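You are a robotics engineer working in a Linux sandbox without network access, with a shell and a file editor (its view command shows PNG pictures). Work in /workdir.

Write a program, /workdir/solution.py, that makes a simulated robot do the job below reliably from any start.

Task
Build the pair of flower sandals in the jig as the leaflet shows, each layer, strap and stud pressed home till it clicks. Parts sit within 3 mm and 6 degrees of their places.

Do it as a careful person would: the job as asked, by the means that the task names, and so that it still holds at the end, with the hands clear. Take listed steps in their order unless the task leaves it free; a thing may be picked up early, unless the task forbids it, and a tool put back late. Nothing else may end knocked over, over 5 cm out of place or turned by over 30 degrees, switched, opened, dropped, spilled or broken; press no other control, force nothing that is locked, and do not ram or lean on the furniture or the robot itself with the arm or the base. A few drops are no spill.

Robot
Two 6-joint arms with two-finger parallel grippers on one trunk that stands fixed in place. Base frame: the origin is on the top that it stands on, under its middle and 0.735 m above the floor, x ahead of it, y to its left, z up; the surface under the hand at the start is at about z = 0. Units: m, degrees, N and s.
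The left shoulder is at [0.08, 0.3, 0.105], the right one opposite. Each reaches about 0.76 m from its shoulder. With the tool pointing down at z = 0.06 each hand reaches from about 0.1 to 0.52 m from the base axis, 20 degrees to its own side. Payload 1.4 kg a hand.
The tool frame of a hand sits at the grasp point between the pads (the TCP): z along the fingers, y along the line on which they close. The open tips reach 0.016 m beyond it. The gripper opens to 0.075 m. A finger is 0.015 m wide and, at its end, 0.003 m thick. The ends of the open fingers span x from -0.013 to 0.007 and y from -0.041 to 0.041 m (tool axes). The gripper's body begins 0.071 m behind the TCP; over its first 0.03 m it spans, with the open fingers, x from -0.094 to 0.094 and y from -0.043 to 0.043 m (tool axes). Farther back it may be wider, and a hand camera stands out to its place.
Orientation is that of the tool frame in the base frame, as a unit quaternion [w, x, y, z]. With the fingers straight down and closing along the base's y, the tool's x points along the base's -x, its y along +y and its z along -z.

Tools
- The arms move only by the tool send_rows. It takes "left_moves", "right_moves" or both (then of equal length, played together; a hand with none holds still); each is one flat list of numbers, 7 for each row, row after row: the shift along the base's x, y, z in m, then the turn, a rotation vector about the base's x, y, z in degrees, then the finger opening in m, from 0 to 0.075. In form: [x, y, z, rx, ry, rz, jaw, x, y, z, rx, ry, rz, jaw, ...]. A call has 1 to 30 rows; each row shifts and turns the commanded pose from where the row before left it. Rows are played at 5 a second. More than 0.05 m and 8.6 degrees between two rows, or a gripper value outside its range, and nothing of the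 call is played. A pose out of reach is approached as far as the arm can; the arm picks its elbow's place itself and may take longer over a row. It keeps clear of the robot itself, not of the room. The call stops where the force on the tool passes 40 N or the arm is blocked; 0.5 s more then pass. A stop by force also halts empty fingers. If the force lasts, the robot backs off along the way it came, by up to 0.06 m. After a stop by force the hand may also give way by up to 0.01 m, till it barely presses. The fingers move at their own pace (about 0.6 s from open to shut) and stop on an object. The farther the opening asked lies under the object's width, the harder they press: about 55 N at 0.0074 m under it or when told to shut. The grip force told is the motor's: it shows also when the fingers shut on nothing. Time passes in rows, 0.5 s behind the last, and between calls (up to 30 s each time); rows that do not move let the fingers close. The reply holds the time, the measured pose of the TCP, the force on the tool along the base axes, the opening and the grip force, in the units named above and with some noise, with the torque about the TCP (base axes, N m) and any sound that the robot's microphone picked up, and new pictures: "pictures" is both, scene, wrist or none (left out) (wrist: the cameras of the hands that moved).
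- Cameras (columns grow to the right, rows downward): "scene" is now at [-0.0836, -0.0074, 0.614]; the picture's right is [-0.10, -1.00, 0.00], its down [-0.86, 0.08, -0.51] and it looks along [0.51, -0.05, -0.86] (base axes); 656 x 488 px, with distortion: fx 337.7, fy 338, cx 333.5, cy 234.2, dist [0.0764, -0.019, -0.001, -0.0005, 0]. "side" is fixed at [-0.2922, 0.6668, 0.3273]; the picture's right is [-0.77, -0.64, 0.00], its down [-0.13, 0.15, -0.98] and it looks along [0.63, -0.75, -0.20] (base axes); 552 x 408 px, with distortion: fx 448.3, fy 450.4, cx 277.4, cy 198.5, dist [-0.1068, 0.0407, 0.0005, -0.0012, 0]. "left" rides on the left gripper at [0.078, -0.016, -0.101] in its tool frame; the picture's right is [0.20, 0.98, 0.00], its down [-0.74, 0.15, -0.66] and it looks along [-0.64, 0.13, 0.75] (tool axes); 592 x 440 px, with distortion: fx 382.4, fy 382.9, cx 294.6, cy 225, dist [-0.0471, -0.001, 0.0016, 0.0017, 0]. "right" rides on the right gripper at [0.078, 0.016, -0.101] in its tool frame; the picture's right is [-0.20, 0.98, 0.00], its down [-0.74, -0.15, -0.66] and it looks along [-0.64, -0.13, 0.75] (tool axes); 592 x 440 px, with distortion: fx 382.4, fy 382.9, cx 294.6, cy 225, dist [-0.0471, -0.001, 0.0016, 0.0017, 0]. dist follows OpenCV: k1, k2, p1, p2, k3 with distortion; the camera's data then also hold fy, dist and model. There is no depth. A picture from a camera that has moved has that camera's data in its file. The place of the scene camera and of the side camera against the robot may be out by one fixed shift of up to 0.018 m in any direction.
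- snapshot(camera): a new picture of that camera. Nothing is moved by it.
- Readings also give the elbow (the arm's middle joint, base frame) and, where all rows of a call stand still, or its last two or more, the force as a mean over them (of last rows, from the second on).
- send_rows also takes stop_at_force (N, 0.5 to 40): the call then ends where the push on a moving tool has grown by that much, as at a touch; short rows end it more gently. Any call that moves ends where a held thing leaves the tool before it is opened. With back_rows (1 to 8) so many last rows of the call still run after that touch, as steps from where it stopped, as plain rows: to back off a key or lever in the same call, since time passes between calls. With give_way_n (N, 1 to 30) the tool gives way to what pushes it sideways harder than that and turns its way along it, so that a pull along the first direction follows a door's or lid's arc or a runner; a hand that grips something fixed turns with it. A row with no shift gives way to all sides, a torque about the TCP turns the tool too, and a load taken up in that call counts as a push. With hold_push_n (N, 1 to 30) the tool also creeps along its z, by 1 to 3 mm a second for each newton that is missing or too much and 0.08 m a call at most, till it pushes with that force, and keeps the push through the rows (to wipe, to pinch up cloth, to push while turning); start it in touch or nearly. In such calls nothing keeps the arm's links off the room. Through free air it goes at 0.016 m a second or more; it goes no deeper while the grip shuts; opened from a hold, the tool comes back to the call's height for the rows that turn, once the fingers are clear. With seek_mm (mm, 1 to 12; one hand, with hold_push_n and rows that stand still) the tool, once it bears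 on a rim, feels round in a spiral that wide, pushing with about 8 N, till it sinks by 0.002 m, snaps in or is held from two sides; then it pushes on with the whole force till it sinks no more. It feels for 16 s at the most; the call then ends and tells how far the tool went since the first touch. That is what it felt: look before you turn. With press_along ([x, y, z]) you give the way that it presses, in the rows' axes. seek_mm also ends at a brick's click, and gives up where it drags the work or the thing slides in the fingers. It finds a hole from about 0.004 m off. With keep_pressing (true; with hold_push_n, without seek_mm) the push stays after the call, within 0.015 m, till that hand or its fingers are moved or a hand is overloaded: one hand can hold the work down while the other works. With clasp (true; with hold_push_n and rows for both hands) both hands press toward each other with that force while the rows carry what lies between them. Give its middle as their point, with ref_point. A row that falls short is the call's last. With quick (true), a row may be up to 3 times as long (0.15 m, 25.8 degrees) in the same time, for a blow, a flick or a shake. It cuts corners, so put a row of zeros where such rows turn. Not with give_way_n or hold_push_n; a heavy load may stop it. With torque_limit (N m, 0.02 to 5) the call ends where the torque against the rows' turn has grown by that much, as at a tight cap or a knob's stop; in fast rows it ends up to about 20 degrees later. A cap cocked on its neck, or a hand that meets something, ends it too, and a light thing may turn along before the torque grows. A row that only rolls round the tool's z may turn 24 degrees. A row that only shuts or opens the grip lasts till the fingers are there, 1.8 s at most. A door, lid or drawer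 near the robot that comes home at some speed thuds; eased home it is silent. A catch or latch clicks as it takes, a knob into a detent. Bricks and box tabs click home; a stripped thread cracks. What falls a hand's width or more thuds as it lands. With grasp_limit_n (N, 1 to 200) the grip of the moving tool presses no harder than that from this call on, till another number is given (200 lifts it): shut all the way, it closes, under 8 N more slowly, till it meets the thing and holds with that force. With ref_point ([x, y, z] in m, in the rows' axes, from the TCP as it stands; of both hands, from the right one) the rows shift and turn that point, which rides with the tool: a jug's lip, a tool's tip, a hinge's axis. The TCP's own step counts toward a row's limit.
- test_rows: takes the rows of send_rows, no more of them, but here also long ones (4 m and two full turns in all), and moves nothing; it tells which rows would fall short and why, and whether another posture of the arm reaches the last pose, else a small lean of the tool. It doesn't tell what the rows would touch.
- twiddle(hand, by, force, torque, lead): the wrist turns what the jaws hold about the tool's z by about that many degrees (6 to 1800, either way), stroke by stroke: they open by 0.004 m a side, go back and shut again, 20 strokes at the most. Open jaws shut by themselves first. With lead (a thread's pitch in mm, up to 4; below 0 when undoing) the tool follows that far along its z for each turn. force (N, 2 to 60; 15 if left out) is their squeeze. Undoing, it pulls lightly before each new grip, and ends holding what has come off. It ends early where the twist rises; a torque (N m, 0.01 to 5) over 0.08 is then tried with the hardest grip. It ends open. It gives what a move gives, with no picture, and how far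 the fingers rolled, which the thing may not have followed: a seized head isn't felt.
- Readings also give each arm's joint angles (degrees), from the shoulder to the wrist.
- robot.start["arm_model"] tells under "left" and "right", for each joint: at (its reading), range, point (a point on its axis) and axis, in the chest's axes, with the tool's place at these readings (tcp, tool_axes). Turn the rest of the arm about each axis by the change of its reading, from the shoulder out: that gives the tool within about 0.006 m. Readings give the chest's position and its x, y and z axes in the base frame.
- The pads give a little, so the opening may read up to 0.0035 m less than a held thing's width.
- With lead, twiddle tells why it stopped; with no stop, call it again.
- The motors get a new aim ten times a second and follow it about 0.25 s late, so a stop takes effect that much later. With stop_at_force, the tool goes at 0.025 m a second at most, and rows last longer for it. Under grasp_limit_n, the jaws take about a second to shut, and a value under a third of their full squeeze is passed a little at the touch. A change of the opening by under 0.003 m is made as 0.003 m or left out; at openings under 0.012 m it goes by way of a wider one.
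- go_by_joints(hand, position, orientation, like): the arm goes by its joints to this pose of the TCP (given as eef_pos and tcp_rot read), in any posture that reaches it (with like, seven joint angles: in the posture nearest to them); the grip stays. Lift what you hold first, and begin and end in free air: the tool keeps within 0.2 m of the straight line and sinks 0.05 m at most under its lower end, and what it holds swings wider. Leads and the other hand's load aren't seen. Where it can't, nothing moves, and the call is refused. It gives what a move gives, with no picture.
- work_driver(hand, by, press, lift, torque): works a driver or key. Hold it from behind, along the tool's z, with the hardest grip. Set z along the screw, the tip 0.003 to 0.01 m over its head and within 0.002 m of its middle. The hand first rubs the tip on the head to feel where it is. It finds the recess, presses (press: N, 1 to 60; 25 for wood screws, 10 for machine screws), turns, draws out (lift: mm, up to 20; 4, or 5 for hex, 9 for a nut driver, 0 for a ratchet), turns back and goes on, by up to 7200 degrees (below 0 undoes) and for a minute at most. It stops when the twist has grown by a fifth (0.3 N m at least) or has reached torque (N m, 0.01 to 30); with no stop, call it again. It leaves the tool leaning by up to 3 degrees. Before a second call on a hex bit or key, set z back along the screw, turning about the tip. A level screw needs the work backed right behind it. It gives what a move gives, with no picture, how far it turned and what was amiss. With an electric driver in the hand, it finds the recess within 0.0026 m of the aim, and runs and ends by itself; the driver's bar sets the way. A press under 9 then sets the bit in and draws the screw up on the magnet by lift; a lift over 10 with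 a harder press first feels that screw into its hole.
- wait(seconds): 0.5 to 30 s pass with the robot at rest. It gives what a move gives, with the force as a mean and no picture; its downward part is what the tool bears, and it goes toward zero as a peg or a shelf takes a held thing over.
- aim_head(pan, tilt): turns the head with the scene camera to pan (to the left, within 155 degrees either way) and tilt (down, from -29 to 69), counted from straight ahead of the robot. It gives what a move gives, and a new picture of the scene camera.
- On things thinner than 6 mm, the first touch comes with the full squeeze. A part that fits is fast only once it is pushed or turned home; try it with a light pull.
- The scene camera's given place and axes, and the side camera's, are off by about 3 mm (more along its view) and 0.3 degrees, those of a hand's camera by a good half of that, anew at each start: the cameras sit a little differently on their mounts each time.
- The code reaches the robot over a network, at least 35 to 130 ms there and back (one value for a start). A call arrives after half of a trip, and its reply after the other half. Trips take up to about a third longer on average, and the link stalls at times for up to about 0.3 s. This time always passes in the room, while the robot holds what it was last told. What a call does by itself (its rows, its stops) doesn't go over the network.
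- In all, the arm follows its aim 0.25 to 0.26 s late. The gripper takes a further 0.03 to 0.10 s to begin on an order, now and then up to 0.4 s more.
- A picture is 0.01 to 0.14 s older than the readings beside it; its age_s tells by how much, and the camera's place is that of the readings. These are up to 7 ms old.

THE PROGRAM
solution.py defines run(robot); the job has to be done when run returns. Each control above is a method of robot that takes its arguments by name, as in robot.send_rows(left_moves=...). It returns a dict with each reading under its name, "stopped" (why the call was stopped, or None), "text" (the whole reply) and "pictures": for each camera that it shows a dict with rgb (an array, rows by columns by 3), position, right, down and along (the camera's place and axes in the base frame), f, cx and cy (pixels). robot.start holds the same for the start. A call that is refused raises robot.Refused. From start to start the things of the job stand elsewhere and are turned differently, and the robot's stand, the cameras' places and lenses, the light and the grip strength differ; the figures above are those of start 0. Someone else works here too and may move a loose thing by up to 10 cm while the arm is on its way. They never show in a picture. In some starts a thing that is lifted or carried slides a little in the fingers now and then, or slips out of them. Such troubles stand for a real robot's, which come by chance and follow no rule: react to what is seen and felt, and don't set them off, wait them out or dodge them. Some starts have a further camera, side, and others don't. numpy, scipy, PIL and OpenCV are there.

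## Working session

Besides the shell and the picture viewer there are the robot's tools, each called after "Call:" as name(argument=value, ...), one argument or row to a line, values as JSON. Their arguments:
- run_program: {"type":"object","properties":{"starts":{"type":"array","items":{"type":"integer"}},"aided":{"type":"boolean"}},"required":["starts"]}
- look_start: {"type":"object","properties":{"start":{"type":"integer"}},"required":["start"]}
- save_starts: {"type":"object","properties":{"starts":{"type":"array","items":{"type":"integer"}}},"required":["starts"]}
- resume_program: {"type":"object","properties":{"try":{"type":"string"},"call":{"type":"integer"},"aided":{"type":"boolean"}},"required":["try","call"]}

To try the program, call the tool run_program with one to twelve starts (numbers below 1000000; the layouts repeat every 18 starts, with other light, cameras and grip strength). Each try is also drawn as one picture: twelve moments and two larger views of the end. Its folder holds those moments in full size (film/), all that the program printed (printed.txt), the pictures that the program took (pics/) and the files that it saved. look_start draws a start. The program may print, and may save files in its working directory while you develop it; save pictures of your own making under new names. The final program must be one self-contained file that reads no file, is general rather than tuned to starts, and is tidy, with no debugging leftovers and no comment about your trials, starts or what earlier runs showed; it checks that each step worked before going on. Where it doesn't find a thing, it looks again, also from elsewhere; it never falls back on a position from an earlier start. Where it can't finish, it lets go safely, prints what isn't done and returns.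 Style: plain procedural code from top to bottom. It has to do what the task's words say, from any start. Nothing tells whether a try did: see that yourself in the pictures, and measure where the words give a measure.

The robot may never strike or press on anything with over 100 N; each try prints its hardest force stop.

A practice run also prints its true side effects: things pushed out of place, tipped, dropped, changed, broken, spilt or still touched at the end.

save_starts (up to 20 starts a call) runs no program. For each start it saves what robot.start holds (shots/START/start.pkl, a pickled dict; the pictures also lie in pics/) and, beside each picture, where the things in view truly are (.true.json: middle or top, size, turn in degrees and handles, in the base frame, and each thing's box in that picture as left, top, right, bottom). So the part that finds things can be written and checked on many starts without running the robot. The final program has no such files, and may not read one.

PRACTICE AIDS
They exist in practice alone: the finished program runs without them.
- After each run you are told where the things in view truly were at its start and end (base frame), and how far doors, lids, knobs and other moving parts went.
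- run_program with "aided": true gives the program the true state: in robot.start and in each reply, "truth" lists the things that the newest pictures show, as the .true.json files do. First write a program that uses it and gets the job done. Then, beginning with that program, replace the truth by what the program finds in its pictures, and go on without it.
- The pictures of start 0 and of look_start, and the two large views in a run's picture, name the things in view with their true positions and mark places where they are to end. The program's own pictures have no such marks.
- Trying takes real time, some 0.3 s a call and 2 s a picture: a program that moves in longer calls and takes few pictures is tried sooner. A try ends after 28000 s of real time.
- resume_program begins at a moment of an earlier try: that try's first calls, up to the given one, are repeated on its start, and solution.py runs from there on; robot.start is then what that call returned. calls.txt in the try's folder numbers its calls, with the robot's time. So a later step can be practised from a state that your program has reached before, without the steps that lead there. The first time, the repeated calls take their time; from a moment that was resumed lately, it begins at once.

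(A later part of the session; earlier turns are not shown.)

```bash
cd /workdir/dev && cat src/b_see.py src/c_move.py
```

```text
# ---------------------------------------------------------------- fitting shapes to pictures

def camera_pose(picture):
    pose = shift(*np.multiply(picture['position'], 1000))
    u, _, v = np.linalg.svd(np.c_[picture['right'], picture['down'], picture['along']])
    pose[:3, :3] = u @ v
    return pose


def as_view(picture, pose):
    """The picture without distortion. 'free' holds each pixel's distance from where nothing can be seen."""
    f, cx, cy = picture['f'], picture['cx'], picture['cy']
    lens = np.array([[f, 0, cx], [0, picture.get('fy', f), cy], [0, 0, 1]])
    ideal = np.array([[f, 0, cx], [0, f, cy], [0, 0, 1]])
    height, width = picture['rgb'].shape[:2]
    u, v = cv2.initUndistortRectifyMap(lens, np.array(picture.get('dist', [0] * 5), float), None, ideal,
                                       (width, height), cv2.CV_32FC1)
    rgb = cv2.remap(picture['rgb'].astype(np.float32), u, v, cv2.INTER_CUBIC, borderMode=cv2.BORDER_REPLICATE)
    inside = (u > 0) & (u < width - 1) & (v > 0) & (v < height - 1)
    return dict(rgb=cv2.GaussianBlur(unstitched(rgb.clip(0, 255)), (0, 0), 0.6), f=f, centre=np.array([cx, cy]),
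                pose=pose, free=free_map(inside), fields={})


def unstitched(rgb):
    """The picture without the straps' light stitches, which would be taken for their edges."""
    disc = cv2.getStructuringElement(cv2.MORPH_ELLIPSE, (9, 9))
    red = cv2.morphologyEx((rgb[..., 0] + 6 > 2.2 * (rgb[..., 1] + 6)).astype(np.uint8), cv2.MORPH_CLOSE, disc)
    return np.where(red[..., None], cv2.morphologyEx(rgb, cv2.MORPH_OPEN, disc), rgb)


def free_map(mask):
    distances = cv2.distanceTransform(np.pad(mask[1:-1, 1:-1], 1).astype(np.uint8), cv2.DIST_L2, 3)
    return np.ceil(distances).clip(0, 255).astype(np.uint8)


def project(view, points):
    """Pixels of points that are given in the camera's frame."""
    return view['f'] * points[..., :2] / np.maximum(points[..., 2:], 1) + view['centre']


def pixels(view, points):
    return project(view, carry(inv(view['pose']), points))


def sample(image, uv):
    column = np.clip(uv[..., 0] + 0.5, 0, image.shape[1] - 1).astype(int)
    return image[np.clip(uv[..., 1] + 0.5, 0, image.shape[0] - 1).astype(int), column]


def hand_view(hand, picture):
    """A view from a hand's camera, with the gripper masked out."""
    mount = S['mount'][hand]
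    view = as_view(picture, tool(hand) @ mount)
    mask = (view['free'] > 0).astype(np.uint8)
    mask[365:] = 0
    for side in SIDES.values():
        rings = [np.c_[loop, np.full(4, z)] for loop, z in finger_rings(side, gape(hand))]
        for pair in zip(rings, rings[1:]):
            corners = np.round(project(view, carry(inv(mount), np.vstack(pair)))).astype(np.int32)
            cv2.fillConvexPoly(mask, cv2.convexHull(corners), 0)
    return dict(view, free=free_map(mask), hand=hand, q=joints(hand))


def tone(view):
    """Log brightness and, weighted up as shadows hardly change it, log colour."""
    mix = np.array([np.ones(3) / 6, np.array([1, -1, 0]) * 1.41, np.array([1, 1, -2]) * 0.82], np.float32)
    return np.log(view['rgb'] + 12) @ mix.T


def edge_field(image, floor):
    """Edges as vectors at twice their normal's angle, of length near 1 where they are clear."""
    gx, gy = cv2.Sobel(image, -1, 1, 0) / 8, cv2.Sobel(image, -1, 0, 1) / 8
    xx, yy, xy = (gx * gx).sum(2), (gy * gy).sum(2), (gx * gy).sum(2)
    return np.dstack([xx - yy, 2 * xy]) / (xx + yy + floor ** 2)[..., None]


def field(view, blur):
    """The view's edges, blurred. They take much memory, so they are kept for the last few views only."""
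    fields = view['fields']
    if not fields:
        fields[0] = edge_field(tone(view), 0.02) * (view['free'] > 3)[..., None]
        KEPT_FIELDS.append(fields)
        if len(KEPT_FIELDS) > 6:
            KEPT_FIELDS.pop(0).clear()
    if blur not in fields:
        fields[blur] = cv2.GaussianBlur(fields[0], (0, 0), blur)
    return fields[blur]


def doubled(normals):
    x, y = normals[..., 0], normals[..., 1]
    return np.stack([x * x - y * y, 2 * x * y], -1)


def hidden(points, eye, things):
    """Which points some thing hides from the eye."""
    out = np.zeros(len(points), bool)
    for thing in things:
        body = shape(thing['kind'], thing['side'])['solid']
        if body is None:
            continue
        local = inv(thing['pose'] @ body['frame'])
        start = carry(local, points)
        ray = carry(local, eye[None]) - start + 1e-9
        a, b = (body['low'] - start) / ray, (body['high'] - start) / ray
        enter = np.maximum(np.minimum(a, b).max(1), 0.5 / norm(ray, axis=1))
        leave = np.minimum(np.maximum(a, b).min(1), 1)
        k = np.flatnonzero((leave > enter) & ~out)
        steps = enter[k, None] + (leave - enter)[k, None] * np.linspace(0, 1, 24)
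        cells = 4 * (start[k, None, :2] + ray[k, None, :2] * steps[..., None] - body['low'][:2])
        out[k] = sample(body['mask'], cells).any(1)
    return out


def visible_edges(view, things, others, margin):
    """Points of the things' outlines, creases and printed lines in the view.

    Gives them with their normals in the picture (outward on outlines), and which are outline or print.
    """
    eye, found = view['pose'][:3, 3], []
    for thing in things:
        edges = shape(thing['kind'], thing['side'])['edges']
        facing = np.einsum('nk,njk->nj', carry(inv(thing['pose']), eye[None]) - edges[:, 0], edges[:, 2:]) > 0
        outline, printed = facing[:, 0] != facing[:, 1], ~edges[:, 2].any(1)
        crease = facing.all(1) & ((edges[:, 2] * edges[:, 3]).sum(1) < 0.6) & (thing['kind'] != 'finger')
        keep = outline | crease | printed
        edges = edges[keep] @ thing['pose'][:3, :3].T
        found.append(np.c_[edges[:, 0] + thing['pose'][:3, 3], edges[:, 1], edges[:, 2] + edges[:, 3],
                           outline[keep], printed[keep]])
    found = np.vstack(found)
    if margin is not None:
        found = found[sample(view['free'], pixels(view, found[:, :3])) > margin]
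    found = found[~hidden(found[:, :3], eye, [*things, *others])]
    points = found[:, :3]
    uv = pixels(view, points)
    normals = unit(pixels(view, points + 0.1 * found[:, 3:6]) - uv)[:, ::-1] * (1, -1)
    normals[((pixels(view, points + 0.1 * found[:, 6:9]) - uv) * normals).sum(1) < 0] *= -1
    return points, normals, found[:, 9] > 0, found[:, 10] > 0


def find_edges(view, uv, normals, printed, reach):
    """How far along its normal the picture's edge (or dark line) lies from each point, and its strength."""
    steps = np.arange(-reach - 1, reach + 1.01, 0.5)
    across = normals[:, ::-1] * (-1, 1)
    profile = 0
    for aside in (-1.2, 0, 1.2):
        grid = ((uv + aside * across)[:, None] + normals[:, None] * steps[:, None]).astype(np.float32)
        profile = profile + cv2.remap(view['rgb'], grid, None, cv2.INTER_LINEAR, borderMode=cv2.BORDER_REPLICATE) / 3
    steps, before, after = steps[2:-2], profile[:, :-4], profile[:, 4:]
    ratio = np.log(after + 12) - np.log(before + 12)
    strength = np.hypot(0.5 * ratio.mean(2), 2 * norm(ratio - ratio.mean(2, keepdims=True), axis=2))
    slope = norm(after - before, axis=2)
    grey = np.pad(profile[printed].mean(2), ((0, 0), (3, 3)), 'edge')
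    left, middle, right = grey[:, :-10], grey[:, 5:-5], grey[:, 10:]
    slope[printed] = (left + right) / 2 - middle
    strength[printed] = np.maximum(np.minimum(left, right) - middle, 0) / (middle + 12)
    strength[:, [0, -1]] = 0
    strength[:, 1:-1] *= (slope[:, 1:-1] >= slope[:, :-2]) & (slope[:, 1:-1] > slope[:, 2:])
    i = np.arange(len(uv))
    j = np.clip((np.sqrt(strength) * np.exp(-0.5 * (steps / (0.8 * reach)) ** 2)).argmax(1), 1, len(steps) - 2)
    a, b, c = slope[i, j - 1], slope[i, j], slope[i, j + 1]
    return steps[j] + 0.5 * np.clip(0.5 * (a - c) / np.minimum(a - 2 * b + c, -1e-6), -1, 1), strength[i, j]


def moved(things, motion):
    return [dict(thing, pose=motion @ thing['pose']) for thing in things]


def rough_fit(views, things, pivot, covariance, others=(), count=400, finest=1):
    """A random search for the twist about the pivot that lays the things' edges on the pictures' edges."""
    root, rng = np.linalg.cholesky(covariance + 1e-8 * np.eye(6)), np.random.default_rng(0)
    sets, reach = [], 0
    for view in views:
        points, normals, _, _ = visible_edges(view, things, others, None)
        near = np.flatnonzero(np.abs(pixels(view, points) - view['centre']).max(1) < 340)
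        near = near[::1 + len(near) * len(views) // 260]
        if len(near):
            camera, points = inv(view['pose']) @ pivot, carry(inv(pivot), points[near])
            sets.append((view, camera, points, doubled(normals[near])))
            sway = project(view, carry(camera @ twist(root.T), points)) - project(view, carry(camera, points))
            reach = max(reach, np.sqrt(np.median((sway ** 2).sum((0, 2))) / 2))
    best, score, scale = np.zeros((1, 6)), 0, 1.1
    for blur in [b for b in (9, 9, 5, 5, 3, 3, 2, 1) if finest <= b < 0.6 * reach or b == finest] if sets else ():
        tried = np.vstack([best, best[rng.integers(len(best), size=count)] + scale * rng.normal(size=(count, 6))])
        motions = twist(tried @ root.T)
        scores = sum((sample(field(view, blur), project(view, carry(camera @ motions, points))) * wanted).sum((1, 2))
                     for view, camera, points, wanted in sets) / sum(len(s[2]) for s in sets)
        scores *= np.exp(-0.01 * (tried ** 2).sum(1))
        best, score = tried[np.argsort(-scores)[:count // 25]], scores.max()
        scale = min(0.6 * scale, 0.8 * blur / reach)
    return root @ best[0], score


def fit(views, things, pivot, covariance, others=(), count=400):
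    """Fit the things, as one body, to the views; the covariance is that of their twist about the pivot.

    Gives the twist, the motion that it means, what the pictures alone tell of it (an information
    matrix), the share of the edges that were found, and the number of edge points in sight.
    """
    x = rough_fit(views, things, pivot, covariance, others, count)[0]
    prior = inv(covariance + 1e-8 * np.eye(6))
    quality, told, seen = 0, np.zeros((6, 6)), 0
    for reach in (3, 2.5, 2, 1.5, 1.5):
        placed, rows = moved(things, pivot @ twist(x) @ inv(pivot)), []
        for view in views:
            points, normals, outline, printed = visible_edges(view, placed, others, 4)
            if len(points):
                uv = pixels(view, points)
                pull = np.stack([((pixels(view, points + 0.01 * axis) - uv) * normals).sum(1) / 0.01
                                 for axis in pivot[:3, :3].T], 1)
                lever = np.radians(np.cross(carry(inv(pivot), points) - x[:3], pull))
                clear = (sample(field(view, 0.7), uv) * doubled(normals)).sum(1)
                rows.append(np.c_[pull, lever, outline, np.c_[find_edges(view, uv, normals, printed, reach)], clear])
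        seen = sum(map(len, rows))
        if seen < 12:
            return dict(twist=0 * x, motion=np.eye(4), told=0 * told, quality=0, seen=seen)
        rows = np.vstack(rows)
        slopes, (miss, strength, clear) = rows[:, :7], rows[:, 7:].T
        weight = np.clip(strength / 0.15, 0, 1) * (strength > 0.04) / (1 + (miss / (0.3 * reach)) ** 2) ** 2
        weight *= min(1, 80 / (weight.sum() + 1e-9)) / 0.45 ** 2
        normal, pulled = slopes.T @ (slopes * weight[:, None]), slopes.T @ (weight * miss)
        # Blur makes all outlines look a little wider or narrower: that is solved for too, and dropped.
        coupling = normal[:6, 6] / (normal[6, 6] + 1 / 0.3 ** 2)
        told = normal[:6, :6] - np.outer(coupling, normal[6, :6])
        x = x + np.linalg.solve(told + prior, pulled[:6] - coupling * pulled[6] - prior @ x)
        quality = np.mean((np.abs(miss) < 1) & (strength > 0.04) & (clear > 0.1))
    return dict(twist=x, motion=pivot @ twist(x) @ inv(pivot), told=told, quality=quality, seen=seen)


# ---------------------------------------------------------------- calibration

def nominal_mount(hand):
    side = SIDES[hand]
    return camera_pose(dict(position=(0.078, -0.016 * side, -0.101), right=(0.2028 * side, 0.9792, 0),
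                            down=(-0.7387, 0.153 * side, -0.6565), along=(-0.6428, 0.1331 * side, 0.7544)))


def find_mount(hand, pictures):
    """The camera's true place on the gripper, from how the open fingers look."""
    mount = nominal_mount(hand)
    views = [as_view(picture, mount) for picture in pictures]
    for view in views:
        view['free'][320:] = 0
    fingers = [dict(kind='finger', side=side, pose=np.eye(4)) for side in SIDES.values()]
    found = fit(views, fingers, mount, spread((1.8, 1.8, 1.8, 0.1, 0.1, 0.1)), count=1000)
    return inv(found['motion']) @ mount


def error_slopes(hand, q):
    """How the tool's pose, in its own frame, changes with each of the arm's errors."""
    varied = tool_at(hand, q, S['errors'][hand] + 0.01 * np.eye(len(ERROR_MEAN)))
    return untwist(inv(tool_at(hand, q)) @ varied).T / 0.01


def doubt(hand, q):
    """The covariance of the tool's true pose about its reckoned one, in its own frame."""
    slopes = error_slopes(hand, q)
    return slopes @ S['error covariance'][hand] @ slopes.T + spread(PLAY)


def learn(view, found, pivot, covariance, looseness):
    """Refine an arm's errors by a fit of things whose own pose is uncertain by the looseness."""
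    hand, q = view['hand'], view['q']
    reckoned = view['pose'] @ inv(S['mount'][hand])
    to_pivot = adjoint(inv(pivot) @ reckoned)
    fade = inv(np.eye(6) + found['told'] @ (looseness + to_pivot @ spread(PLAY) @ to_pivot.T))
    pull = (found['told'] + inv(covariance + 1e-8 * np.eye(6))) @ found['twist']
    S['lessons'][hand].append((q, reckoned, pivot, fade @ found['told'], fade @ pull))
    for _ in range(2):
        normal = inv(spread(ERROR_SPREAD))
        pulled = normal @ (ERROR_MEAN - S['errors'][hand])
        for q, reckoned, pivot, told, pull in S['lessons'][hand]:
            true = tool_at(hand, q)
            seeming = untwist(inv(pivot) @ reckoned @ inv(true) @ pivot)
            slopes = -adjoint(inv(pivot) @ true) @ error_slopes(hand, q)
            normal = normal + slopes.T @ told @ slopes
            pulled = pulled + slopes.T @ (pull - told @ seeming)
        S['errors'][hand] = S['errors'][hand] + np.linalg.solve(normal, pulled)
    S['error covariance'][hand] = inv(normal)


def landmarks():
    return [S['jig']] + [part for part in S['parts'] if part['home']]


def anchor(view, others=(), teach=True, count=400):
    """Correct a hand view's pose by the jig and what is built on it, but for the others. Tells whether that worked."""
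    hand, pivot = view['hand'], view['pose']
    covariance = (2 if teach else 6) * reframed(doubt(hand, view['q']), inv(S['mount'][hand]))
    marks = [mark for mark in landmarks() if all(mark is not thing for thing in others)]
    found = fit([view], marks, pivot, covariance, others, count if teach else 1200)
    if found['quality'] < 0.4 or found['seen'] < 60:
        return False
    if teach:
        learn(view, found, pivot, covariance, np.zeros((6, 6)))
    view['pose'] = inv(found['motion']) @ view['pose']
    return True


# ---------------------------------------------------------------- keeping clear

CHART_CORNER, CHART_CELL, CHART_SHAPE = np.array([-450, -600]), 2.5, (560, 440)


def bench_heights():
    """The heights of everything that stays where it is."""
    y, x = np.indices(CHART_SHAPE) * CHART_CELL + CHART_CORNER[::-1, None, None]
    heights = np.zeros(CHART_SHAPE, np.float32)

    def lift(where, height):
        heights[:] = np.maximum(heights, where * height)

    for x0, x1, y0, y1, height in FURNITURE:
        lift((x > x0) & (x < x1) & (y > y0) & (y < y1), height)
    for x0, y0, y1 in LEAFLETS:
        lift((x > x0) & (y > y0) & (y < y1), np.minimum(2 * (x - x0) + 4, 290))
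    x, y = x - S['base'][0, 3], y - S['base'][1, 3]
    lift(np.hypot(x, y) < 58, 30)
    lift((x < 30) & (np.abs(y) < 30), 900)
    lift((x < 105) & (np.abs(np.abs(y) - FOOT[1]) < 105), 6)
    lift(np.hypot(x - FOOT[0], np.abs(y) - FOOT[1]) < 55, 140)
    return heights


def chart(without=None):
    """Heights grown sideways by what fingertips, the gripper and the arm have to keep clear."""
    heights = S['bench'].copy() if S['surveyed'] else np.maximum(S['bench'], 45)
    clouds = [skin(thing) for thing in known() if thing is not without] + S['stands']
    for points in clouds:
        column, row = ((points[:, :2] - CHART_CORNER) / CHART_CELL + 0.5).astype(int).T
        np.maximum.at(heights, (row.clip(0, CHART_SHAPE[0] - 1), column.clip(0, CHART_SHAPE[1] - 1)), points[:, 2])
    tips, tight, wide = (cv2.dilate(heights, cv2.getStructuringElement(cv2.MORPH_ELLIPSE, (n, n))) for n in (3, 7, 13))
    return dict(tips=tips, tight=tight, wide=wide, arm=cv2.dilate(heights, np.ones((41, 41))))


def known():
    return [S['jig']] + [part for part in S['parts'] if not part['lost']]


def height_at(heights, points):
    return sample(heights, (points[..., :2] - CHART_CORNER) / CHART_CELL)


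def above(heights, points):
    return (points[..., 2] - height_at(heights, points)).min(-1)


@lru_cache(None)
def gripper_shape(hand, opening):
    """Points on the fingertips, and on the rest of the gripper with its camera."""
    rings = np.array([np.c_[loop, np.full(6, z)] for side in SIDES.values()
                      for loop, z in finger_rings(side, opening, (2, 1, 2, 1))]).reshape(2, -1, 6, 3)
    tips = np.concatenate([rings[:, 3:], (rings[:, 2:3] + rings[:, 3:4]) / 2], 1).reshape(-1, 3)
    body = [(x, y, -65) for x, count in ((12, 3), (-25, 3), (-55, 5), (-74, 5), (-90, 7), (-105, 9))
            for y in np.linspace(-1, 1, count) * (opening / 2 + 28)]
    body += [(x, y, -95) for x in (10, -45, -98) for y in (-45, 0, 45)]
    camera = (80, -16 * SIDES[hand], -104) + 20 * unit(np.array(
        [(0, 0, 1), (1, 0, 1), (1, 0, 0), (0, 1, 0), (0, -1, 0), (1, 1, 1), (1, -1, 1), (1, 0, -1)]))
    return tips, np.vstack([body, camera, rings[:, 1:3].reshape(-1, 3)[::2]])


def gripper_points(hand, openings):
    share = np.asarray(openings)[..., None, None] / 75
    return [shut + share * (wide - shut) for shut, wide in zip(gripper_shape(hand, 0), gripper_shape(hand, 75))]


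def arm_points(hand, q):
    """Points along the column and the upper arm, and along the forearm and the wrist."""
    shoulder, elbow, _, palm, _ = (foot(hand) @ link for link in links(q))
    upper = carry(shoulder, np.array([(0, 0, z) for z in (0, 60, 130, 200, UPPER)]))
    column = shoulder[..., None, :3, 3] - (0, 0, 55)
    fore = carry(elbow, np.array([(0, 0, 0)] + [(FORE[0], 0, z) for z in (50, 115, 180, 245)]))
    wrist = carry(palm, np.array([(0, 0, 0), (-50, 0, 0), (0, 0, 45)]))
    return np.concatenate([column, upper], -2), np.concatenate([fore, wrist], -2)


def apart(points, others):
    squares = (points ** 2).sum(-1)[..., None] + (others ** 2).sum(-1)[..., None, :]
    return np.sqrt(np.maximum(squares - 2 * points @ np.swapaxes(others, -1, -2), 0).min((-1, -2)))


def clear_of_body(points):
    """How far points in the base frame are from the head's mast and from the blocks round the arms' feet."""
    x, y, z = np.moveaxis(points, -1, 0)
    feet = np.max([np.abs(x - FOOT[0]) - 48, np.abs(np.abs(y) - FOOT[1]) - 120, z - 72], 0)
    return np.minimum(feet, np.hypot(x, y) - 52).min(-1)


def room(hand, q, opening, maps, load=None, close=False):
    """The least clearance of the arm, its gripper and what that carries, while the other arm is parked."""
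    pose = tool_at(hand, q)
    tips, body = gripper_points(hand, opening)
    as_read = carry(shift(FOOT[0], FOOT[1] * SIDES[hand]) @ links(q)[-1], np.concatenate([tips, body], -2))
    tips, body = carry(pose, tips if load is None else np.vstack([tips, load])), carry(pose, body)
    upper, fore = arm_points(hand, q)
    idle = np.vstack([*arm_points(other(hand), PARKED),
                      carry(tool_at(other(hand), PARKED), np.array([(-44, 0, -90), (60, 0, -100), (-10, 0, -15)]))])
    return np.min([above(maps['tips' if close else 'wide'], tips), above(maps['tight' if close else 'wide'], body) - 2,
                   above(maps['arm'], fore) - 45, 2.5 * clear_of_body(as_read),
                   2.5 * (apart(body, upper) - 62), apart(body, idle) - 85, apart(fore, idle) - 120], 0)


# ---------------------------------------------------------------- moving

STILL = np.zeros((1, 6))


def command(hand, rows, strict=True, **options):
    """Play rows of shifts and turns. Notes clicks, and raises Trouble at a drop or an unwanted stop."""
    rows = np.c_[rows[:, :3] / 1000, rows[:, 3:], np.full(len(rows), S['opening'][hand] / 1000)]
    for first in range(0, len(rows), 30):
        reply = S['robot'].send_rows(**{hand + '_moves': rows[first:first + 30].ravel().tolist()}, **options)
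        S['now'].update(reply)
        S['clicked'] |= any(sound in str(reply.get('heard')) for sound in ('snap', 'click'))
        held = S['held']
        if held and ('left the tool' in reply['text'] or gape(held['hand']) < 0.45 * held['gripped']):
            held['part'].update(lost=True, fallen=True, pose=tool(held['hand']) @ held['pose'])
            S['held'] = None
            raise Trouble(f"the {held['part']['name']} slipped out of the fingers")
        if 'out of reach' in reply['text']:
            S['barred'][hand].append(tool(hand))
        if strict and (reply['stopped'] or 'out of reach' in reply['text']):
            raise Trouble(f"the {hand} arm did not get there: {reply['stopped'] or 'out of reach'}")
    return reply


def set_fingers(hand, opening, **options):
    if opening != S['opening'][hand]:
        S['opening'][hand] = opening
        command(hand, STILL.repeat(3, 0), strict=False, **options)


def look(hand):
    return hand_view(hand, command(hand, STILL, strict=False, pictures='wrist')['pictures'][hand])


def go(hand, pose, tolerance=2., tries=3, **options):
    """Go straight to a pose. The soft joints fall short, so what is missing is sent again, unless something resists."""
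    for _ in range(tries):
        way = offset(links(joints(hand))[-1], links(joints_for(hand, pose)[0])[-1])
        count = int(max(norm(way[:3]) / 14, norm(way[3:]) / 5)) + 1
        command(hand, np.vstack([np.tile(way / count, (count, 1)), STILL]), **options)
        if norm(offset(tool(hand), pose) * (1, 1, 1, 0.8, 0.8, 0.8)) < tolerance or norm(S['now'][hand + '_ft_force']) > 15:
            break


def resample(corners, count):
    """Joint angles evenly along paths that are given by their corners."""
    lengths = np.r_[0, np.cumsum(np.abs(np.diff(corners, axis=0) * (2, 2, 1.5, 1, 1, 0.7)).max(1) + 1e-6)]
    return np.stack([np.interp(np.linspace(0, lengths[-1], count), lengths, c) for c in corners.T], 1), lengths[-1]


def route(hand, goal):
    """A way in joint space with room to spare: raised at the shoulder or, if need be, round about or back as it came."""
    start, held, rng = joints(hand), S['held'], S['rng']
    load = None if not held else carry(held['pose'], shape(held['part']['kind'], held['part']['side'])['skin'][::23])
    opening, maps = gape(hand), chart(held and held['part'])
    raise_by = np.eye(6)[1] * -np.array([0, 5, 10, 17, 26])[:, None]
    ways = [[start, start + a, goal + b, goal] for a in raise_by for b in raise_by]
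    for _ in range(10):
        paths, lengths = zip(*(resample(np.array(way), 70) for way in ways))
        gaps = room(hand, np.array(paths), opening, maps, load)
        from_end = np.array(lengths)[:, None] * np.minimum(np.linspace(0, 1, 70), np.linspace(1, 0, 70))
        wanted = np.minimum(22, np.where(np.arange(70) < 35, gaps[0, 0], gaps[0, -1]) - 3 + 0.8 * from_end)
        short = np.maximum(wanted - gaps, 0).max(1)
        carried_at = links(np.array(paths))[-1][..., 2, 3].mean(1) * bool(held)
        best = np.argmin(short + 10 * (short > 6) + 0.01 * np.array(lengths) + 0.03 * carried_at)
        if short[best] < 6:
            return np.array(ways[best])
        vias = rng.uniform((-25, -35, 50, 0, -50, -60), (25, 20, 130, 80, 50, 60), (90, 6))
        vias[:, 0] += rng.uniform(min(start[0], goal[0], 30), max(start[0], goal[0], -30), 90)
        ends = np.array([start, goal])[:, None] + rng.choice(raise_by, (2, 90))
        ends += rng.normal(0, 9, ends.shape) * rng.integers(2, size=(2, 90, 1))
        ends[0, :15] = rng.choice(S['came'][hand], 15)
        leaving, arriving = ends.clip(JOINT_LOW + 4, JOINT_HIGH - 4)
        ways = [[start, *corners, goal] for corners in zip(leaving, vias, arriving)]
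    raise Trouble(f'the {hand} arm has no free way')


def travel(hand, goal):
    """Take an arm to joint angles, after parking the other one."""
    if S['working'] == other(hand):
        travel(other(hand), PARKED)
    S['working'] = hand
    S['came'][hand] = resample(route(hand, goal), 300)[0]
    poses = links(S['came'][hand])[-1]
    moves = np.maximum(norm(np.diff(poses[:, :3, 3], axis=0), axis=1) / 36,
                       norm(untwist(poses[1:] @ inv(poses[:-1]))[:, 3:], axis=1) / 6.5)
    done = np.r_[0, np.cumsum(moves)]
    stops = poses[np.searchsorted(done, np.linspace(0, done[-1], int(done[-1]) + 2)).clip(0, 299)]
    command(hand, np.vstack([offset(a, b) for a, b in zip(stops, stops[1:])] + [STILL]))


def backed(pose, gap):
    """Tool poses drawn back by the gap, halfway between straight up and along the fingers."""
    away = gap * unit((0, 0, 1) - pose[..., :3, 2])
    return shift(away[..., 0], away[..., 1], away[..., 2]) @ pose
```

```bash
cd /workdir/dev && cat src/d_find.py
```

```text
# ---------------------------------------------------------------- finding things

# Tests on log(red / green) and log(blue / green), both counted from the table's.
COLOURS = {
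    'tread': lambda r, b: (r > 0.08) & (r < 0.5) & (b < 0.15),
    'midsole': lambda r, b: (r > -0.25) & (r < 0.5) & (b > 0.1) & (b + 1.4 * r > 0.14),
    'footbed': lambda r, b: (r > -0.25) & (r < 0.1) & (b > -0.25) & (b + 1.4 * r < 0.23),
    'cushion': lambda r, b: (r < -0.3) & (b > 0.3),
    'toe strap': lambda r, b: r > 0.42,
    'instep strap': lambda r, b: r > 0.42,
    'flower': lambda r, b: (r < 0) & (r > -0.33) & (b > 0.12),
    'stud': lambda r, b: (b < -0.33) & (r < 0.45),
}
BLOB_AREAS = {'cushion': (250, 900), 'toe strap': (350, 2600), 'instep strap': (350, 2600),
              'flower': (200, 1100), 'stud': (40, 330)}
GROUND_STEP = 2.5


def ground_grid(step, z=0.):
    x, y = np.meshgrid(np.arange(TABLE[0], TABLE[1], step), np.arange(TABLE[2], TABLE[3], step))
    return np.dstack([x, y, np.full(x.shape, z)])


def tint(view):
    """The picture's colours as differences from the table's."""
    if 'tint' not in view:
        logs = np.log(view['rgb'] + 10)
        colours = logs[..., ::2] - logs[..., 1:2]
        table = ground_grid(10).reshape(-1, 3)
        uv = pixels(view, table[height_at(S['bench'], table) == 0])
        uv = uv[sample(view['free'], uv) > 2]
        usual = np.median(sample(colours, uv) if len(uv) > 50 else colours.reshape(-1, 2), 0)
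        view['tint'] = (colours - usual).astype(np.float16)
    return view['tint']


def colour_share(views, thing, others=()):
    """How much of the thing, as far as it is in sight, has the colour of its kind."""
    points, votes = skin(thing)[::3], []
    for view in views:
        uv = pixels(view, points)
        seen = (sample(view['free'], uv) > 2) & ~hidden(points, view['pose'][:3, 3], others)
        votes.append(COLOURS[thing['kind']](*sample(tint(view), uv[seen]).T))
    votes = np.concatenate(votes)
    return votes.mean() if len(votes) else 0


def colour_rating(views, thing, others):
    return np.clip(colour_share(views, thing, others) / 0.5, 0.7 if thing['kind'] == 'flower' else 0, 1)


def ground_edges(views, z, farthest):
    """The views' edges, laid on the level plane at height z and averaged."""
    grid = ground_grid(GROUND_STEP, z)
    total, weights = np.zeros(grid.shape[:2] + (2,), np.float32), np.full(grid.shape[:2], 1e-3, np.float32)
    for view in views:
        uv, distance = pixels(view, grid).astype(np.float32), norm(grid - view['pose'][:3, 3], axis=2)
        smooth = cv2.GaussianBlur(tone(view), (0, 0), 0.35 * GROUND_STEP * view['f'] / view['pose'][2, 3])
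        weight = (sample(view['free'], uv) > 7) * (distance < farthest) * (view['pose'][2, 3] / distance) ** 3
        total += edge_field(cv2.remap(smooth, uv, None, cv2.INTER_LINEAR), 0.02) * weight[..., None]
        weights += weight
    return cv2.GaussianBlur(total / weights[..., None], (0, 0), 0.8)


def match_outline(edges, loop, yaws, count):
    """The best places of an outline among the edges on a plane, as (score, pose)."""
    half = int(norm(loop, axis=1).max() / GROUND_STEP) + 2
    best, best_yaw = np.zeros(edges.shape[:2], np.float32), np.zeros(edges.shape[:2])
    for yaw in yaws:
        turned = loop @ turn('z', yaw)[:2, :2].T
        kernel = np.zeros((2 * half + 1, 2 * half + 1, 2), np.float32)
        column, row = np.round(turned / GROUND_STEP + half).astype(int).T
        np.add.at(kernel, (row, column), doubled(loop_normals(turned)) / len(loop))
        score = sum(cv2.filter2D(edges[..., i], -1, kernel[..., i], borderType=cv2.BORDER_CONSTANT) for i in (0, 1))
        best_yaw[score > best] = yaw
        best = np.maximum(best, score)
    found = []
    for _ in range(count):
        row, column = np.unravel_index(best.argmax(), best.shape)
        place = shift(TABLE[0] + GROUND_STEP * column, TABLE[2] + GROUND_STEP * row)
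        found.append((best[row, column], place @ turn('z', best_yaw[row, column])))
        cv2.circle(best, (int(column), int(row)), 12, 0, -1)
    return found


def find_jig():
    """Find the jig with the head camera, and set the robot's base in the jig's frame."""
    picture, (pan, tilt) = S['robot'].snapshot(camera='scene')['pictures']['scene'], S['now']['head pan, tilt']
    plate = rectangle((0, 0), *JIG_SIZE[:2], [70, 70])
    for other_pan, other_tilt in ((pan + 20, tilt), (pan - 20, tilt), (0, 45), (-40, 50), (30, 50), (pan, tilt)):
        view = as_view(picture, S['base'] @ camera_pose(picture))
        score, pose = match_outline(ground_edges([view], JIG_SIZE[2], 1200), plate, (0, -2, 2), 1)[0]
        if score > 0.54:
            S['base'] = inv(origin(pose)) @ S['base']
            return
        picture = S['robot'].aim_head(pan=other_pan, tilt=other_tilt)['pictures']['scene']
    raise Trouble('the jig is not in sight')


def viewpoints(hand, targets, count, nearest, farthest):
    """Joint angles, drawn at random, from which the hand's camera looks down on one of the targets."""
    rng, mount = S['rng'], S['mount'][hand]
    target = targets[rng.integers(len(targets), size=count)]
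    x, y, _ = (target - foot(hand)[:3, 3]).T
    pose = (turn('z', np.degrees(np.arctan2(y, x))) @ turn('y', rng.uniform(-50, 15, count))
            @ turn('x', rng.uniform(-40, 40, count)) @ turn('z', rng.uniform(-115, 115, count)) @ DOWN)
    ray = pose[:, :3, :3] @ mount[:3, :3] @ unit(np.array([0, -0.22, 1]))
    pose[:, :3, 3] = target - ray * rng.uniform(nearest, farthest, (count, 1)) - pose[:, :3, :3] @ mount[:3, 3]
    q, margin = joints_for(hand, pose)
    q = q[(margin > 8) & (ray[:, 2] < -0.6)]
    return q[room(hand, q, 75, chart()) > 30] if len(q) else q


def in_sight(hand, q, points, border):
    """Which points the hand's camera would see well from each of the joint angles."""
    cameras, blank = tool_at(hand, q) @ S['mount'][hand], S['blank'][hand]
    rays = points - cameras[:, None, :3, 3]
    distance = norm(rays, axis=2)
    free = sample(blank['free'], project(blank, carry(inv(cameras), points))) > border
    return free & (distance < 400) & (rays[..., 2] < -0.6 * distance)


def visit(hand, q):
    """A list with the view from these joint angles; it is empty if the arm does not get there."""
    try:
        travel(hand, q)
        set_fingers(hand, 75)
        return [look(hand)]
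    except Trouble as trouble:
        print(trouble)
        return []


def calibrate(hand):
    """Look at the jig in the postures that the arm's errors leave most in doubt. Gives the views."""
    marks, views = shape('jig', 1)['edges'][::9, 0], []
    for _ in range(12):
        q = viewpoints(hand, marks * (0.3, 0.3, 1), 1500, 190, 330)
        if not len(q):
            break
        share = in_sight(hand, q, marks, 10).mean(1)
        q = q[np.argsort(-share)[:max(3, (share > 0.62).sum()) if views else 3][:60]]
        views += [view for view in visit(hand, max(q, key=lambda one: np.linalg.slogdet(doubt(hand, one))[1]))
                  if anchor(view, count=800 if views else 4000)]
        if len(views) == 6:
            break
    return views


def survey(targets):
    """Views from the hands that between them cover the target points."""
    q = {hand: viewpoints(hand, targets, 2500, 210, 330) for hand in S['hands']}
    sight = {hand: in_sight(hand, q[hand], targets, 28) for hand in q if len(q[hand])}
    unseen, chosen, views = np.ones(len(targets), bool), {hand: [] for hand in SIDES}, []
    while sight:
        gain, hand, i = max(((s @ (1 * unseen)).max(), hand, (s @ (1 * unseen)).argmax()) for hand, s in sight.items())
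        if gain < 3:
            break
        unseen &= ~sight[hand][i]
        chosen[hand].append(q[hand][i])
    for hand in sorted(SIDES, key=lambda one: one != S['working']):
        while chosen[hand]:
            nearest = np.argmin([np.abs(one - joints(hand)).max() for one in chosen[hand]])
            views += visit(hand, chosen[hand].pop(nearest))
    return views


def resting(kind, side):
    """The ways in which a part rests on a level top. A strap is taken to lie with its toe edge up."""
    if kind not in STRAPS:
        return [np.eye(4)]
    _, _, width, half = STRAPS[kind]
    skew = np.degrees(np.arctan(0.83 * STAGGER / half * side))
    return [shift(z=width / 2 + 0.7) @ turn('y', -90.8) @ turn('z', -skew), shift(z=TAB)]


def overturned(kind):
    """A sole upside down in its own place; its outline is then that of the other side's."""
    return shift(z=KINDS[kind]['top']) @ turn('x', 180)


def best_views(views, thing, count):
    """The views that show most of a thing, and largest."""
    points = skin(thing)[::9]
    worth = [(sample(view['free'], pixels(view, points)) > 6).mean() ** 2
             * view['pose'][2, 3] / norm(view['pose'][:3, 3] - thing['pose'][:3, 3]) ** 2 for view in views]
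    return [views[i] for i in np.argsort(worth)[::-1][:count]]


def rated(views, thing, sway, yaw):
    """A guess fitted to the views, with a rating of how well edges and colour bear it out."""
    others, pivot = known(), origin(thing['pose'])
    found = fit(views, [thing], pivot, spread((sway, sway, 1.5, 0.4, 0.4, yaw)), others)
    seeming = dict(thing, pose=found['motion'] @ thing['pose'])
    rating = found['quality'] * min(1, found['seen'] / 30) * colour_rating(views, seeming, others)
    return dict(thing, pose=slid(thing['pose'], seeming['pose']), rating=rating)


def sole_guesses(views, kind, side):
    guesses = []
    for z in (STAND, 0) if kind == 'footbed' else (0,):
        edges = ground_edges(views, z + KINDS[kind]['top'], 480)
        for _, pose in match_outline(edges, sole_outline(side), range(0, 360, 5), 7):
            thing = dict(kind=kind, side=side, pose=shift(z=z) @ pose)
            near = best_views(views, thing, 2)
            if colour_share(near, thing, known()) > 0.3:
                guesses.append(rated(near, thing, 2.5, 3))
    return guesses


def patches(view, kind):
    """A mask of what has a kind's colour and is no known thing."""
    mask = (COLOURS[kind](*np.moveaxis(tint(view), 2, 0)) & (view['free'] > 2)).astype(np.uint8)
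    for thing in known():
        if thing['kind'] == kind or (thing['kind'] in STRAPS and kind in STRAPS):
            radius = int(3 * view['f'] / norm(view['pose'][:3, 3] - thing['pose'][:3, 3])) + 1
            for u, v in pixels(view, skin(thing)[::2]).clip(-999, 999).astype(int).tolist():
                cv2.circle(mask, (u, v), radius, 0, -1)
    return cv2.morphologyEx(cv2.morphologyEx(mask, cv2.MORPH_OPEN, np.ones((3, 3))), cv2.MORPH_CLOSE, np.ones((5, 5)))


def best_leads(found):
    """Leads in the order of the prices that they begin with, without these, and two at most for one place."""
    kept = []
    for _, view, point, ground in sorted(found, key=lambda one: one[0]):
        if sum(norm(point - before) < 18 for _, before, _ in kept) < 2:
            kept.append((view, point, ground))
    return kept


def blobs(views, kind):
    """Patches of a kind's colour and size, as (view, the point that it shows, the height of the ground there)."""
    found, heights = [], chart()['tips']
    for view in views:
        _, labels, stats, centres = cv2.connectedComponentsWithStats(patches(view, kind))
        for label in np.flatnonzero(stats[:, 4] > 40)[1:]:
            ray = view['pose'][:3, :3] @ unit(np.r_[(centres[label] - view['centre']) / view['f'], 1])
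            way = view['pose'][:3, 3] + ray * np.arange(60., 480)[:, None]
            middle = 11 if kind in STRAPS else 0.55 * KINDS[kind]['top']
            hits = np.flatnonzero(way[:, 2] < height_at(heights, way) + middle)
            if len(hits) and height_at(S['bench'], way[hits[0]] + ((0, 0, 0), (15, 0, 0))).max() < 10:
                distance, low, high = 60 + hits[0], *BLOB_AREAS[kind]
                cut = view['free'][labels == label].min() < 4
                if low < stats[label, 4] * (distance / view['f']) ** 2 < high:
                    found.append((distance / -ray[2] + 500 * cut, view, way[hits[0]], height_at(heights, way[hits[0]])))
    return best_leads(found)


def flower_outlines(views):
    """Like blobs, but by a flower's outline: in shadow its colour tells little."""
    top, heights, found = KINDS['flower']['top'], chart()['tips'], []
    petals = shape('flower', 1)['edges'][:60, 0, :2]
    for view, ground in product(views, np.intersect1d(heights.round(), (0, JIG_SIZE[2], SANDAL_TOP))):
        for score, pose in match_outline(ground_edges([view], ground + top, 400), petals, range(0, 72, 8), 2):
            if abs(height_at(heights, pose[:3, 3]) - ground) < 3:
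                found.append((-score, view, pose[:3, 3] + (0, 0, ground + top / 2), ground))
    return best_leads(found)[:6]


def middle_of(thing):
    return shift(*skin(thing).mean(0))


def best_placed(views, things, covariance):
    """Guesses, each moved to where it roughly fits the first view, from the best to the worst in all views."""
    scored = []
    for thing in things:
        pivot = middle_of(thing)
        found = [rough_fit([view], [thing], pivot, covariance, count=150, finest=2) for view in views]
        scored.append((-sum(score for _, score in found), moved([thing], pivot @ twist(found[0][0]) @ inv(pivot))[0]))
    return [thing for _, thing in sorted(scored, key=lambda one: one[0])]


def small_guesses(views, kind, side):
    guesses = []
    for view, point, ground in blobs(views, kind) + (flower_outlines(views) if kind == 'flower' else []):
        eye, things = view['pose'][:3, 3], []
        for rest in resting(kind, side):
            for yaw in range(0, 360 // KINDS[kind]['turns'], 15):
                thing = dict(kind=kind, side=side, pose=turn('z', yaw) @ rest)
                middle = skin(thing).mean(0)
                x, y, _ = eye + (point - eye) * (ground + middle[2] - eye[2]) / (point[2] - eye[2]) - middle
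                things.append(dict(thing, pose=shift(x, y, ground) @ thing['pose']))
        if len(things) > 3:
            things = best_placed([view], things, spread((6, 6, 0.1, 0.1, 0.1, 5)))
        for guess in (rated([view], thing, 3, 5) for thing in things[:3]):
            if guess['rating'] > 0.42:
                again = [rated([one], guess, 2.5, 3)['rating'] for one in best_views(views, guess, 3) if one is not view]
                guesses.append(dict(guess, rating=0.7 * guess['rating'] + 0.3 * max(again + [0.5 * guess['rating']])))
    return guesses


def found_at(part, pose, level):
    if part['kind'] in STRAPS and part['pose'] is not None:
        # Its ends look alike: take the way round that it has had to turn less for.
        pose = min((pose, pose @ turn('z', 180)), key=lambda one: norm(offset(part['pose'], one)[3:]))
    part.update(pose=pose, lost=False, level=level)


def identify(views, kinds):
    """Find the parts that are lost in the views. Of guesses at one place, the best rated holds."""
    missing = {}
    for part in S['parts']:
        if part['lost'] and part['kind'] in kinds:
            handed = part['kind'] in SOLES or part['kind'] in STRAPS
            missing.setdefault((part['kind'], part['side'] if handed else 1), []).append(part)
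    guesses = [guess for kind, side in missing
               for guess in (sole_guesses if kind in SOLES else small_guesses)(views, kind, side)]
    for guess in sorted(guesses, key=lambda one: -one['rating']):
        sole, parts = guess['kind'] in SOLES, missing[guess['kind'], guess['side']]
        free = all(norm(skin(guess).mean(0) - skin(thing).mean(0)) > 45 if sole
                   else apart(skin(guess)[::2], skin(thing)[::2]) > 2.5
                   for thing in known()[1:] if (thing['kind'] in SOLES) == sole)
        if parts and free and guess['rating'] > 0.42:
            found_at(parts.pop(0 if guess['pose'][1, 3] > 0 else -1), guess['pose'], True)
            if guess['kind'] == 'footbed' and abs(guess['pose'][2, 3] - STAND) < 1:
                S['stands'].append(carry(guess['pose'], np.mgrid[-57:58:3, -24:25:3, 0:1].reshape(3, -1).T))


def learn_from_soles(views):
    """Soles that lie level tell a camera's height and lean, which calibrates the arms far from the jig."""
    for view in views:
        for part in S['parts']:
            if part['kind'] in SOLES and not part['lost']:
                refresh(view)
                sighting(view, part, 3, teach=True)
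    for view in views:
        refresh(view)


def refresh(view):
    view['pose'] = tool_at(view['hand'], view['q']) @ S['mount'][view['hand']]


def sighting(view, part, sway, teach=False):
    """Fit a loose part to a hand's view; its place is in doubt by the sway."""
    pivot, lean = origin(part['pose']), 0.2 if part['level'] else 3
    looseness = spread((sway, sway, lean, lean, lean, 1.2 * sway))
    reckoned = view['pose'] @ inv(S['mount'][view['hand']])
    covariance = looseness + reframed(doubt(view['hand'], view['q']), inv(pivot) @ reckoned)
    found = fit([view], [part], pivot, covariance, [thing for thing in known() if thing is not part])
    if teach and found['quality'] > 0.6 and found['seen'] > 110:
        learn(view, found, pivot, covariance, looseness)
    return found


def table_points(centre=None, radius=0):
    points = ground_grid(22).reshape(-1, 3)
    keep = (height_at(S['bench'], points) < 10) & (points[:, 0] > S['base'][0, 3] + 20)
    return points[keep if centre is None else keep & (norm(points[:, :2] - centre[:2], axis=1) < radius)]


def views_round(point, distance, others=()):
    """Three views of a point, from sides as different as can be."""
    q = {hand: viewpoints(hand, point[None], 2500, distance - 30, distance + 40) for hand in S['hands']}
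    hand, views = max(q, key=lambda one: len(q[one]) * (1 + (one == S['working']))), []
    if len(q[hand]):
        eyes, heights = (tool_at(hand, q[hand]) @ S['mount'][hand])[:, :3, 3], chart()['tips']
        rays = unit(eyes - point)
        likeness = 2.0 * (above(heights, np.linspace(point + 25 * rays, eyes, 30, axis=1)) < 0) + (rays[:, 2] < 0.7)
        for _ in range(3):
            best = np.argmin(likeness)
            likeness = np.maximum(likeness, rays @ rays[best])
            views += visit(hand, q[hand][best])
    for view in views:
        anchor(view, others, teach=False)
    return views


def unclaimed(pose):
    """Whether no known sole lies at this place."""
    return all(norm(pose[:2, 3] - thing['pose'][:2, 3]) > 20 for thing in known() if thing['kind'] in SOLES)


def fallen_guesses(part, views, point):
    """Sets of poses near a point that a part may have, level or any way up, each with the doubt in their lean."""
    kind, side = part['kind'], part['side']
    if kind in SOLES:
        edges = {z: ground_edges(views, z + KINDS[kind]['top'], 480) for z in (0, STAND, 22, 34)}
        upright, mirrored = ([shift(z=z) @ pose for z in edges
                              for _, pose in match_outline(edges[z], sole_outline(seeming), range(0, 360, 5), 6)
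                              if norm(pose[:2, 3] - point[:2]) < 90] for seeming in (side, -side))
        return (upright, 0.3), (upright, 8), ([pose @ overturned(kind) for pose in filter(unclaimed, mirrored)], 8)
    cloud = point + np.mgrid[-24:25:2, -24:25:2, -24:25:2].reshape(3, -1).T
    votes = sum(sample(patches(view, kind), pixels(view, cloud)) for view in views) * (cloud[:, 2] > 0)
    middle, own = shift(*cloud[votes == votes.max()].mean(0)), shift(*-shape(kind, side)['skin'].mean(0))
    level = [turn('z', yaw) @ rest for rest in resting(kind, side) for yaw in range(0, 360 // KINDS[kind]['turns'], 15)]
    if kind in ROUND:
        tumbled = [turn('z', yaw) @ turn('y', tilt) for yaw in range(0, 360, 20) for tilt in range(20, 181, 20)]
    else:
        tumbled = twist(np.c_[np.zeros((4000, 3)), Rotation.random(4000, 0).as_rotvec(degrees=True)])
        tumbled = tumbled[:500] if kind in STRAPS else tumbled[tumbled[:, 2, 2] > 0.5][:150]
    return (middle @ np.array(level) @ own, 0.3), (middle @ np.array(tumbled) @ own, 8)


def all_round_fit(views, thing, lean):
    """A guess fitted to views from several sides, each of which may be a little out of place, with a rating."""
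    views, others = [dict(view) for view in views], known()
    for sway in (4, 1.5):
        found = fit(views, [thing], middle_of(thing), spread((sway, sway, sway, lean, lean, 2 * sway)), others, 1000)
        thing = moved([thing], found['motion'])[0]
        each = [fit([view], [thing], middle_of(thing), spread((1, 1, 1, 0.1, 0.1, 0.1)), others) for view in views]
        for view, one in zip(views, each):
            view['pose'] = inv(one['motion']) @ view['pose']
    quality = sum(one['quality'] * one['seen'] for one in each) / (sum(one['seen'] for one in each) + 5)
    return dict(thing, rating=quality * colour_rating(views, thing, others), level=lean < 1)


def supported(thing):
    """Whether a thing rests on what is known, and is neither sunk in it nor afloat."""
    points, maps = carry(thing['pose'], shape(thing['kind'], thing['side'])['edges'][:, 0]), chart()
    depth = height_at(maps['tips'], points) - points[:, 2]
    return np.mean(depth > 4) < 0.45 and np.mean(depth > -1.5) < 0.9 and above(maps['tight'], skin(thing)) < 6


def make_out(part, point):
    """Find how a part lies near a point, whichever way it has fallen."""
    views, guesses = views_round(point, 280 if part['kind'] in SOLES else 190), []
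    if len(views) < 2:
        return
    for poses, lean in fallen_guesses(part, views, point):
        things = best_placed(views, [dict(part, pose=pose) for pose in poses], spread((3, 3, 2, lean, lean, 7)))
        guesses += [all_round_fit(views, thing, lean) for thing in things[:5]]
    best = max(filter(supported, guesses), key=lambda one: one['rating'] + 0.06 * one['level'], default=None)
    if best and best['rating'] > 0.5:
        on_table = skin(best)[:, 2].min() < 4
        found_at(part, grounded(part, best['pose']) if on_table else best['pose'], best['level'] or part['kind'] in ROUND)


def mislaid(part, why):
    """Note that a part has to be looked for again, farther afield each time. Gives the trouble to raise."""
    part.update(lost=True, misses=part['misses'] + 1)
    return Trouble(f"the {part['name']} {why}")


def follow_leads(part, views):
    """Look closely at what has a lost part's colour and its outline or size."""
    if part['kind'] in SOLES:
        leads = best_leads([(-guess['rating'], None, guess['pose'][:3, 3], 0) for side in SIDES.values()
                            for guess in sole_guesses(views, part['kind'], side) if unclaimed(guess['pose'])])
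    else:
        leads = blobs(views, part['kind'])
    for _, point, _ in leads[:4]:
        if part['lost']:
            make_out(part, point)


def search(part):
    """Look for a lost part round where it last was, and then all over the table."""
    for radius in (70, 170, None, None)[np.clip(part['misses'] - 1, 0, 2):]:
        if part['lost'] and part['fallen'] and part['kind'] in SOLES:
            make_out(part, part['pose'][:3, 3] * (1, 1, 0.2))
        if part['lost'] and (radius is None or part['pose'] is not None):
            points = table_points(part['pose'][:3, 3] if radius else None, radius)
            views = survey(points) if len(points) else []
            if views and (part['kind'] == 'flower' or not part['fallen']):
                identify(views, KINDS)
            if views and part['lost']:
                follow_leads(part, views)
    if part['lost']:
        raise Trouble(f"the {part['name']} is nowhere to be seen")
```

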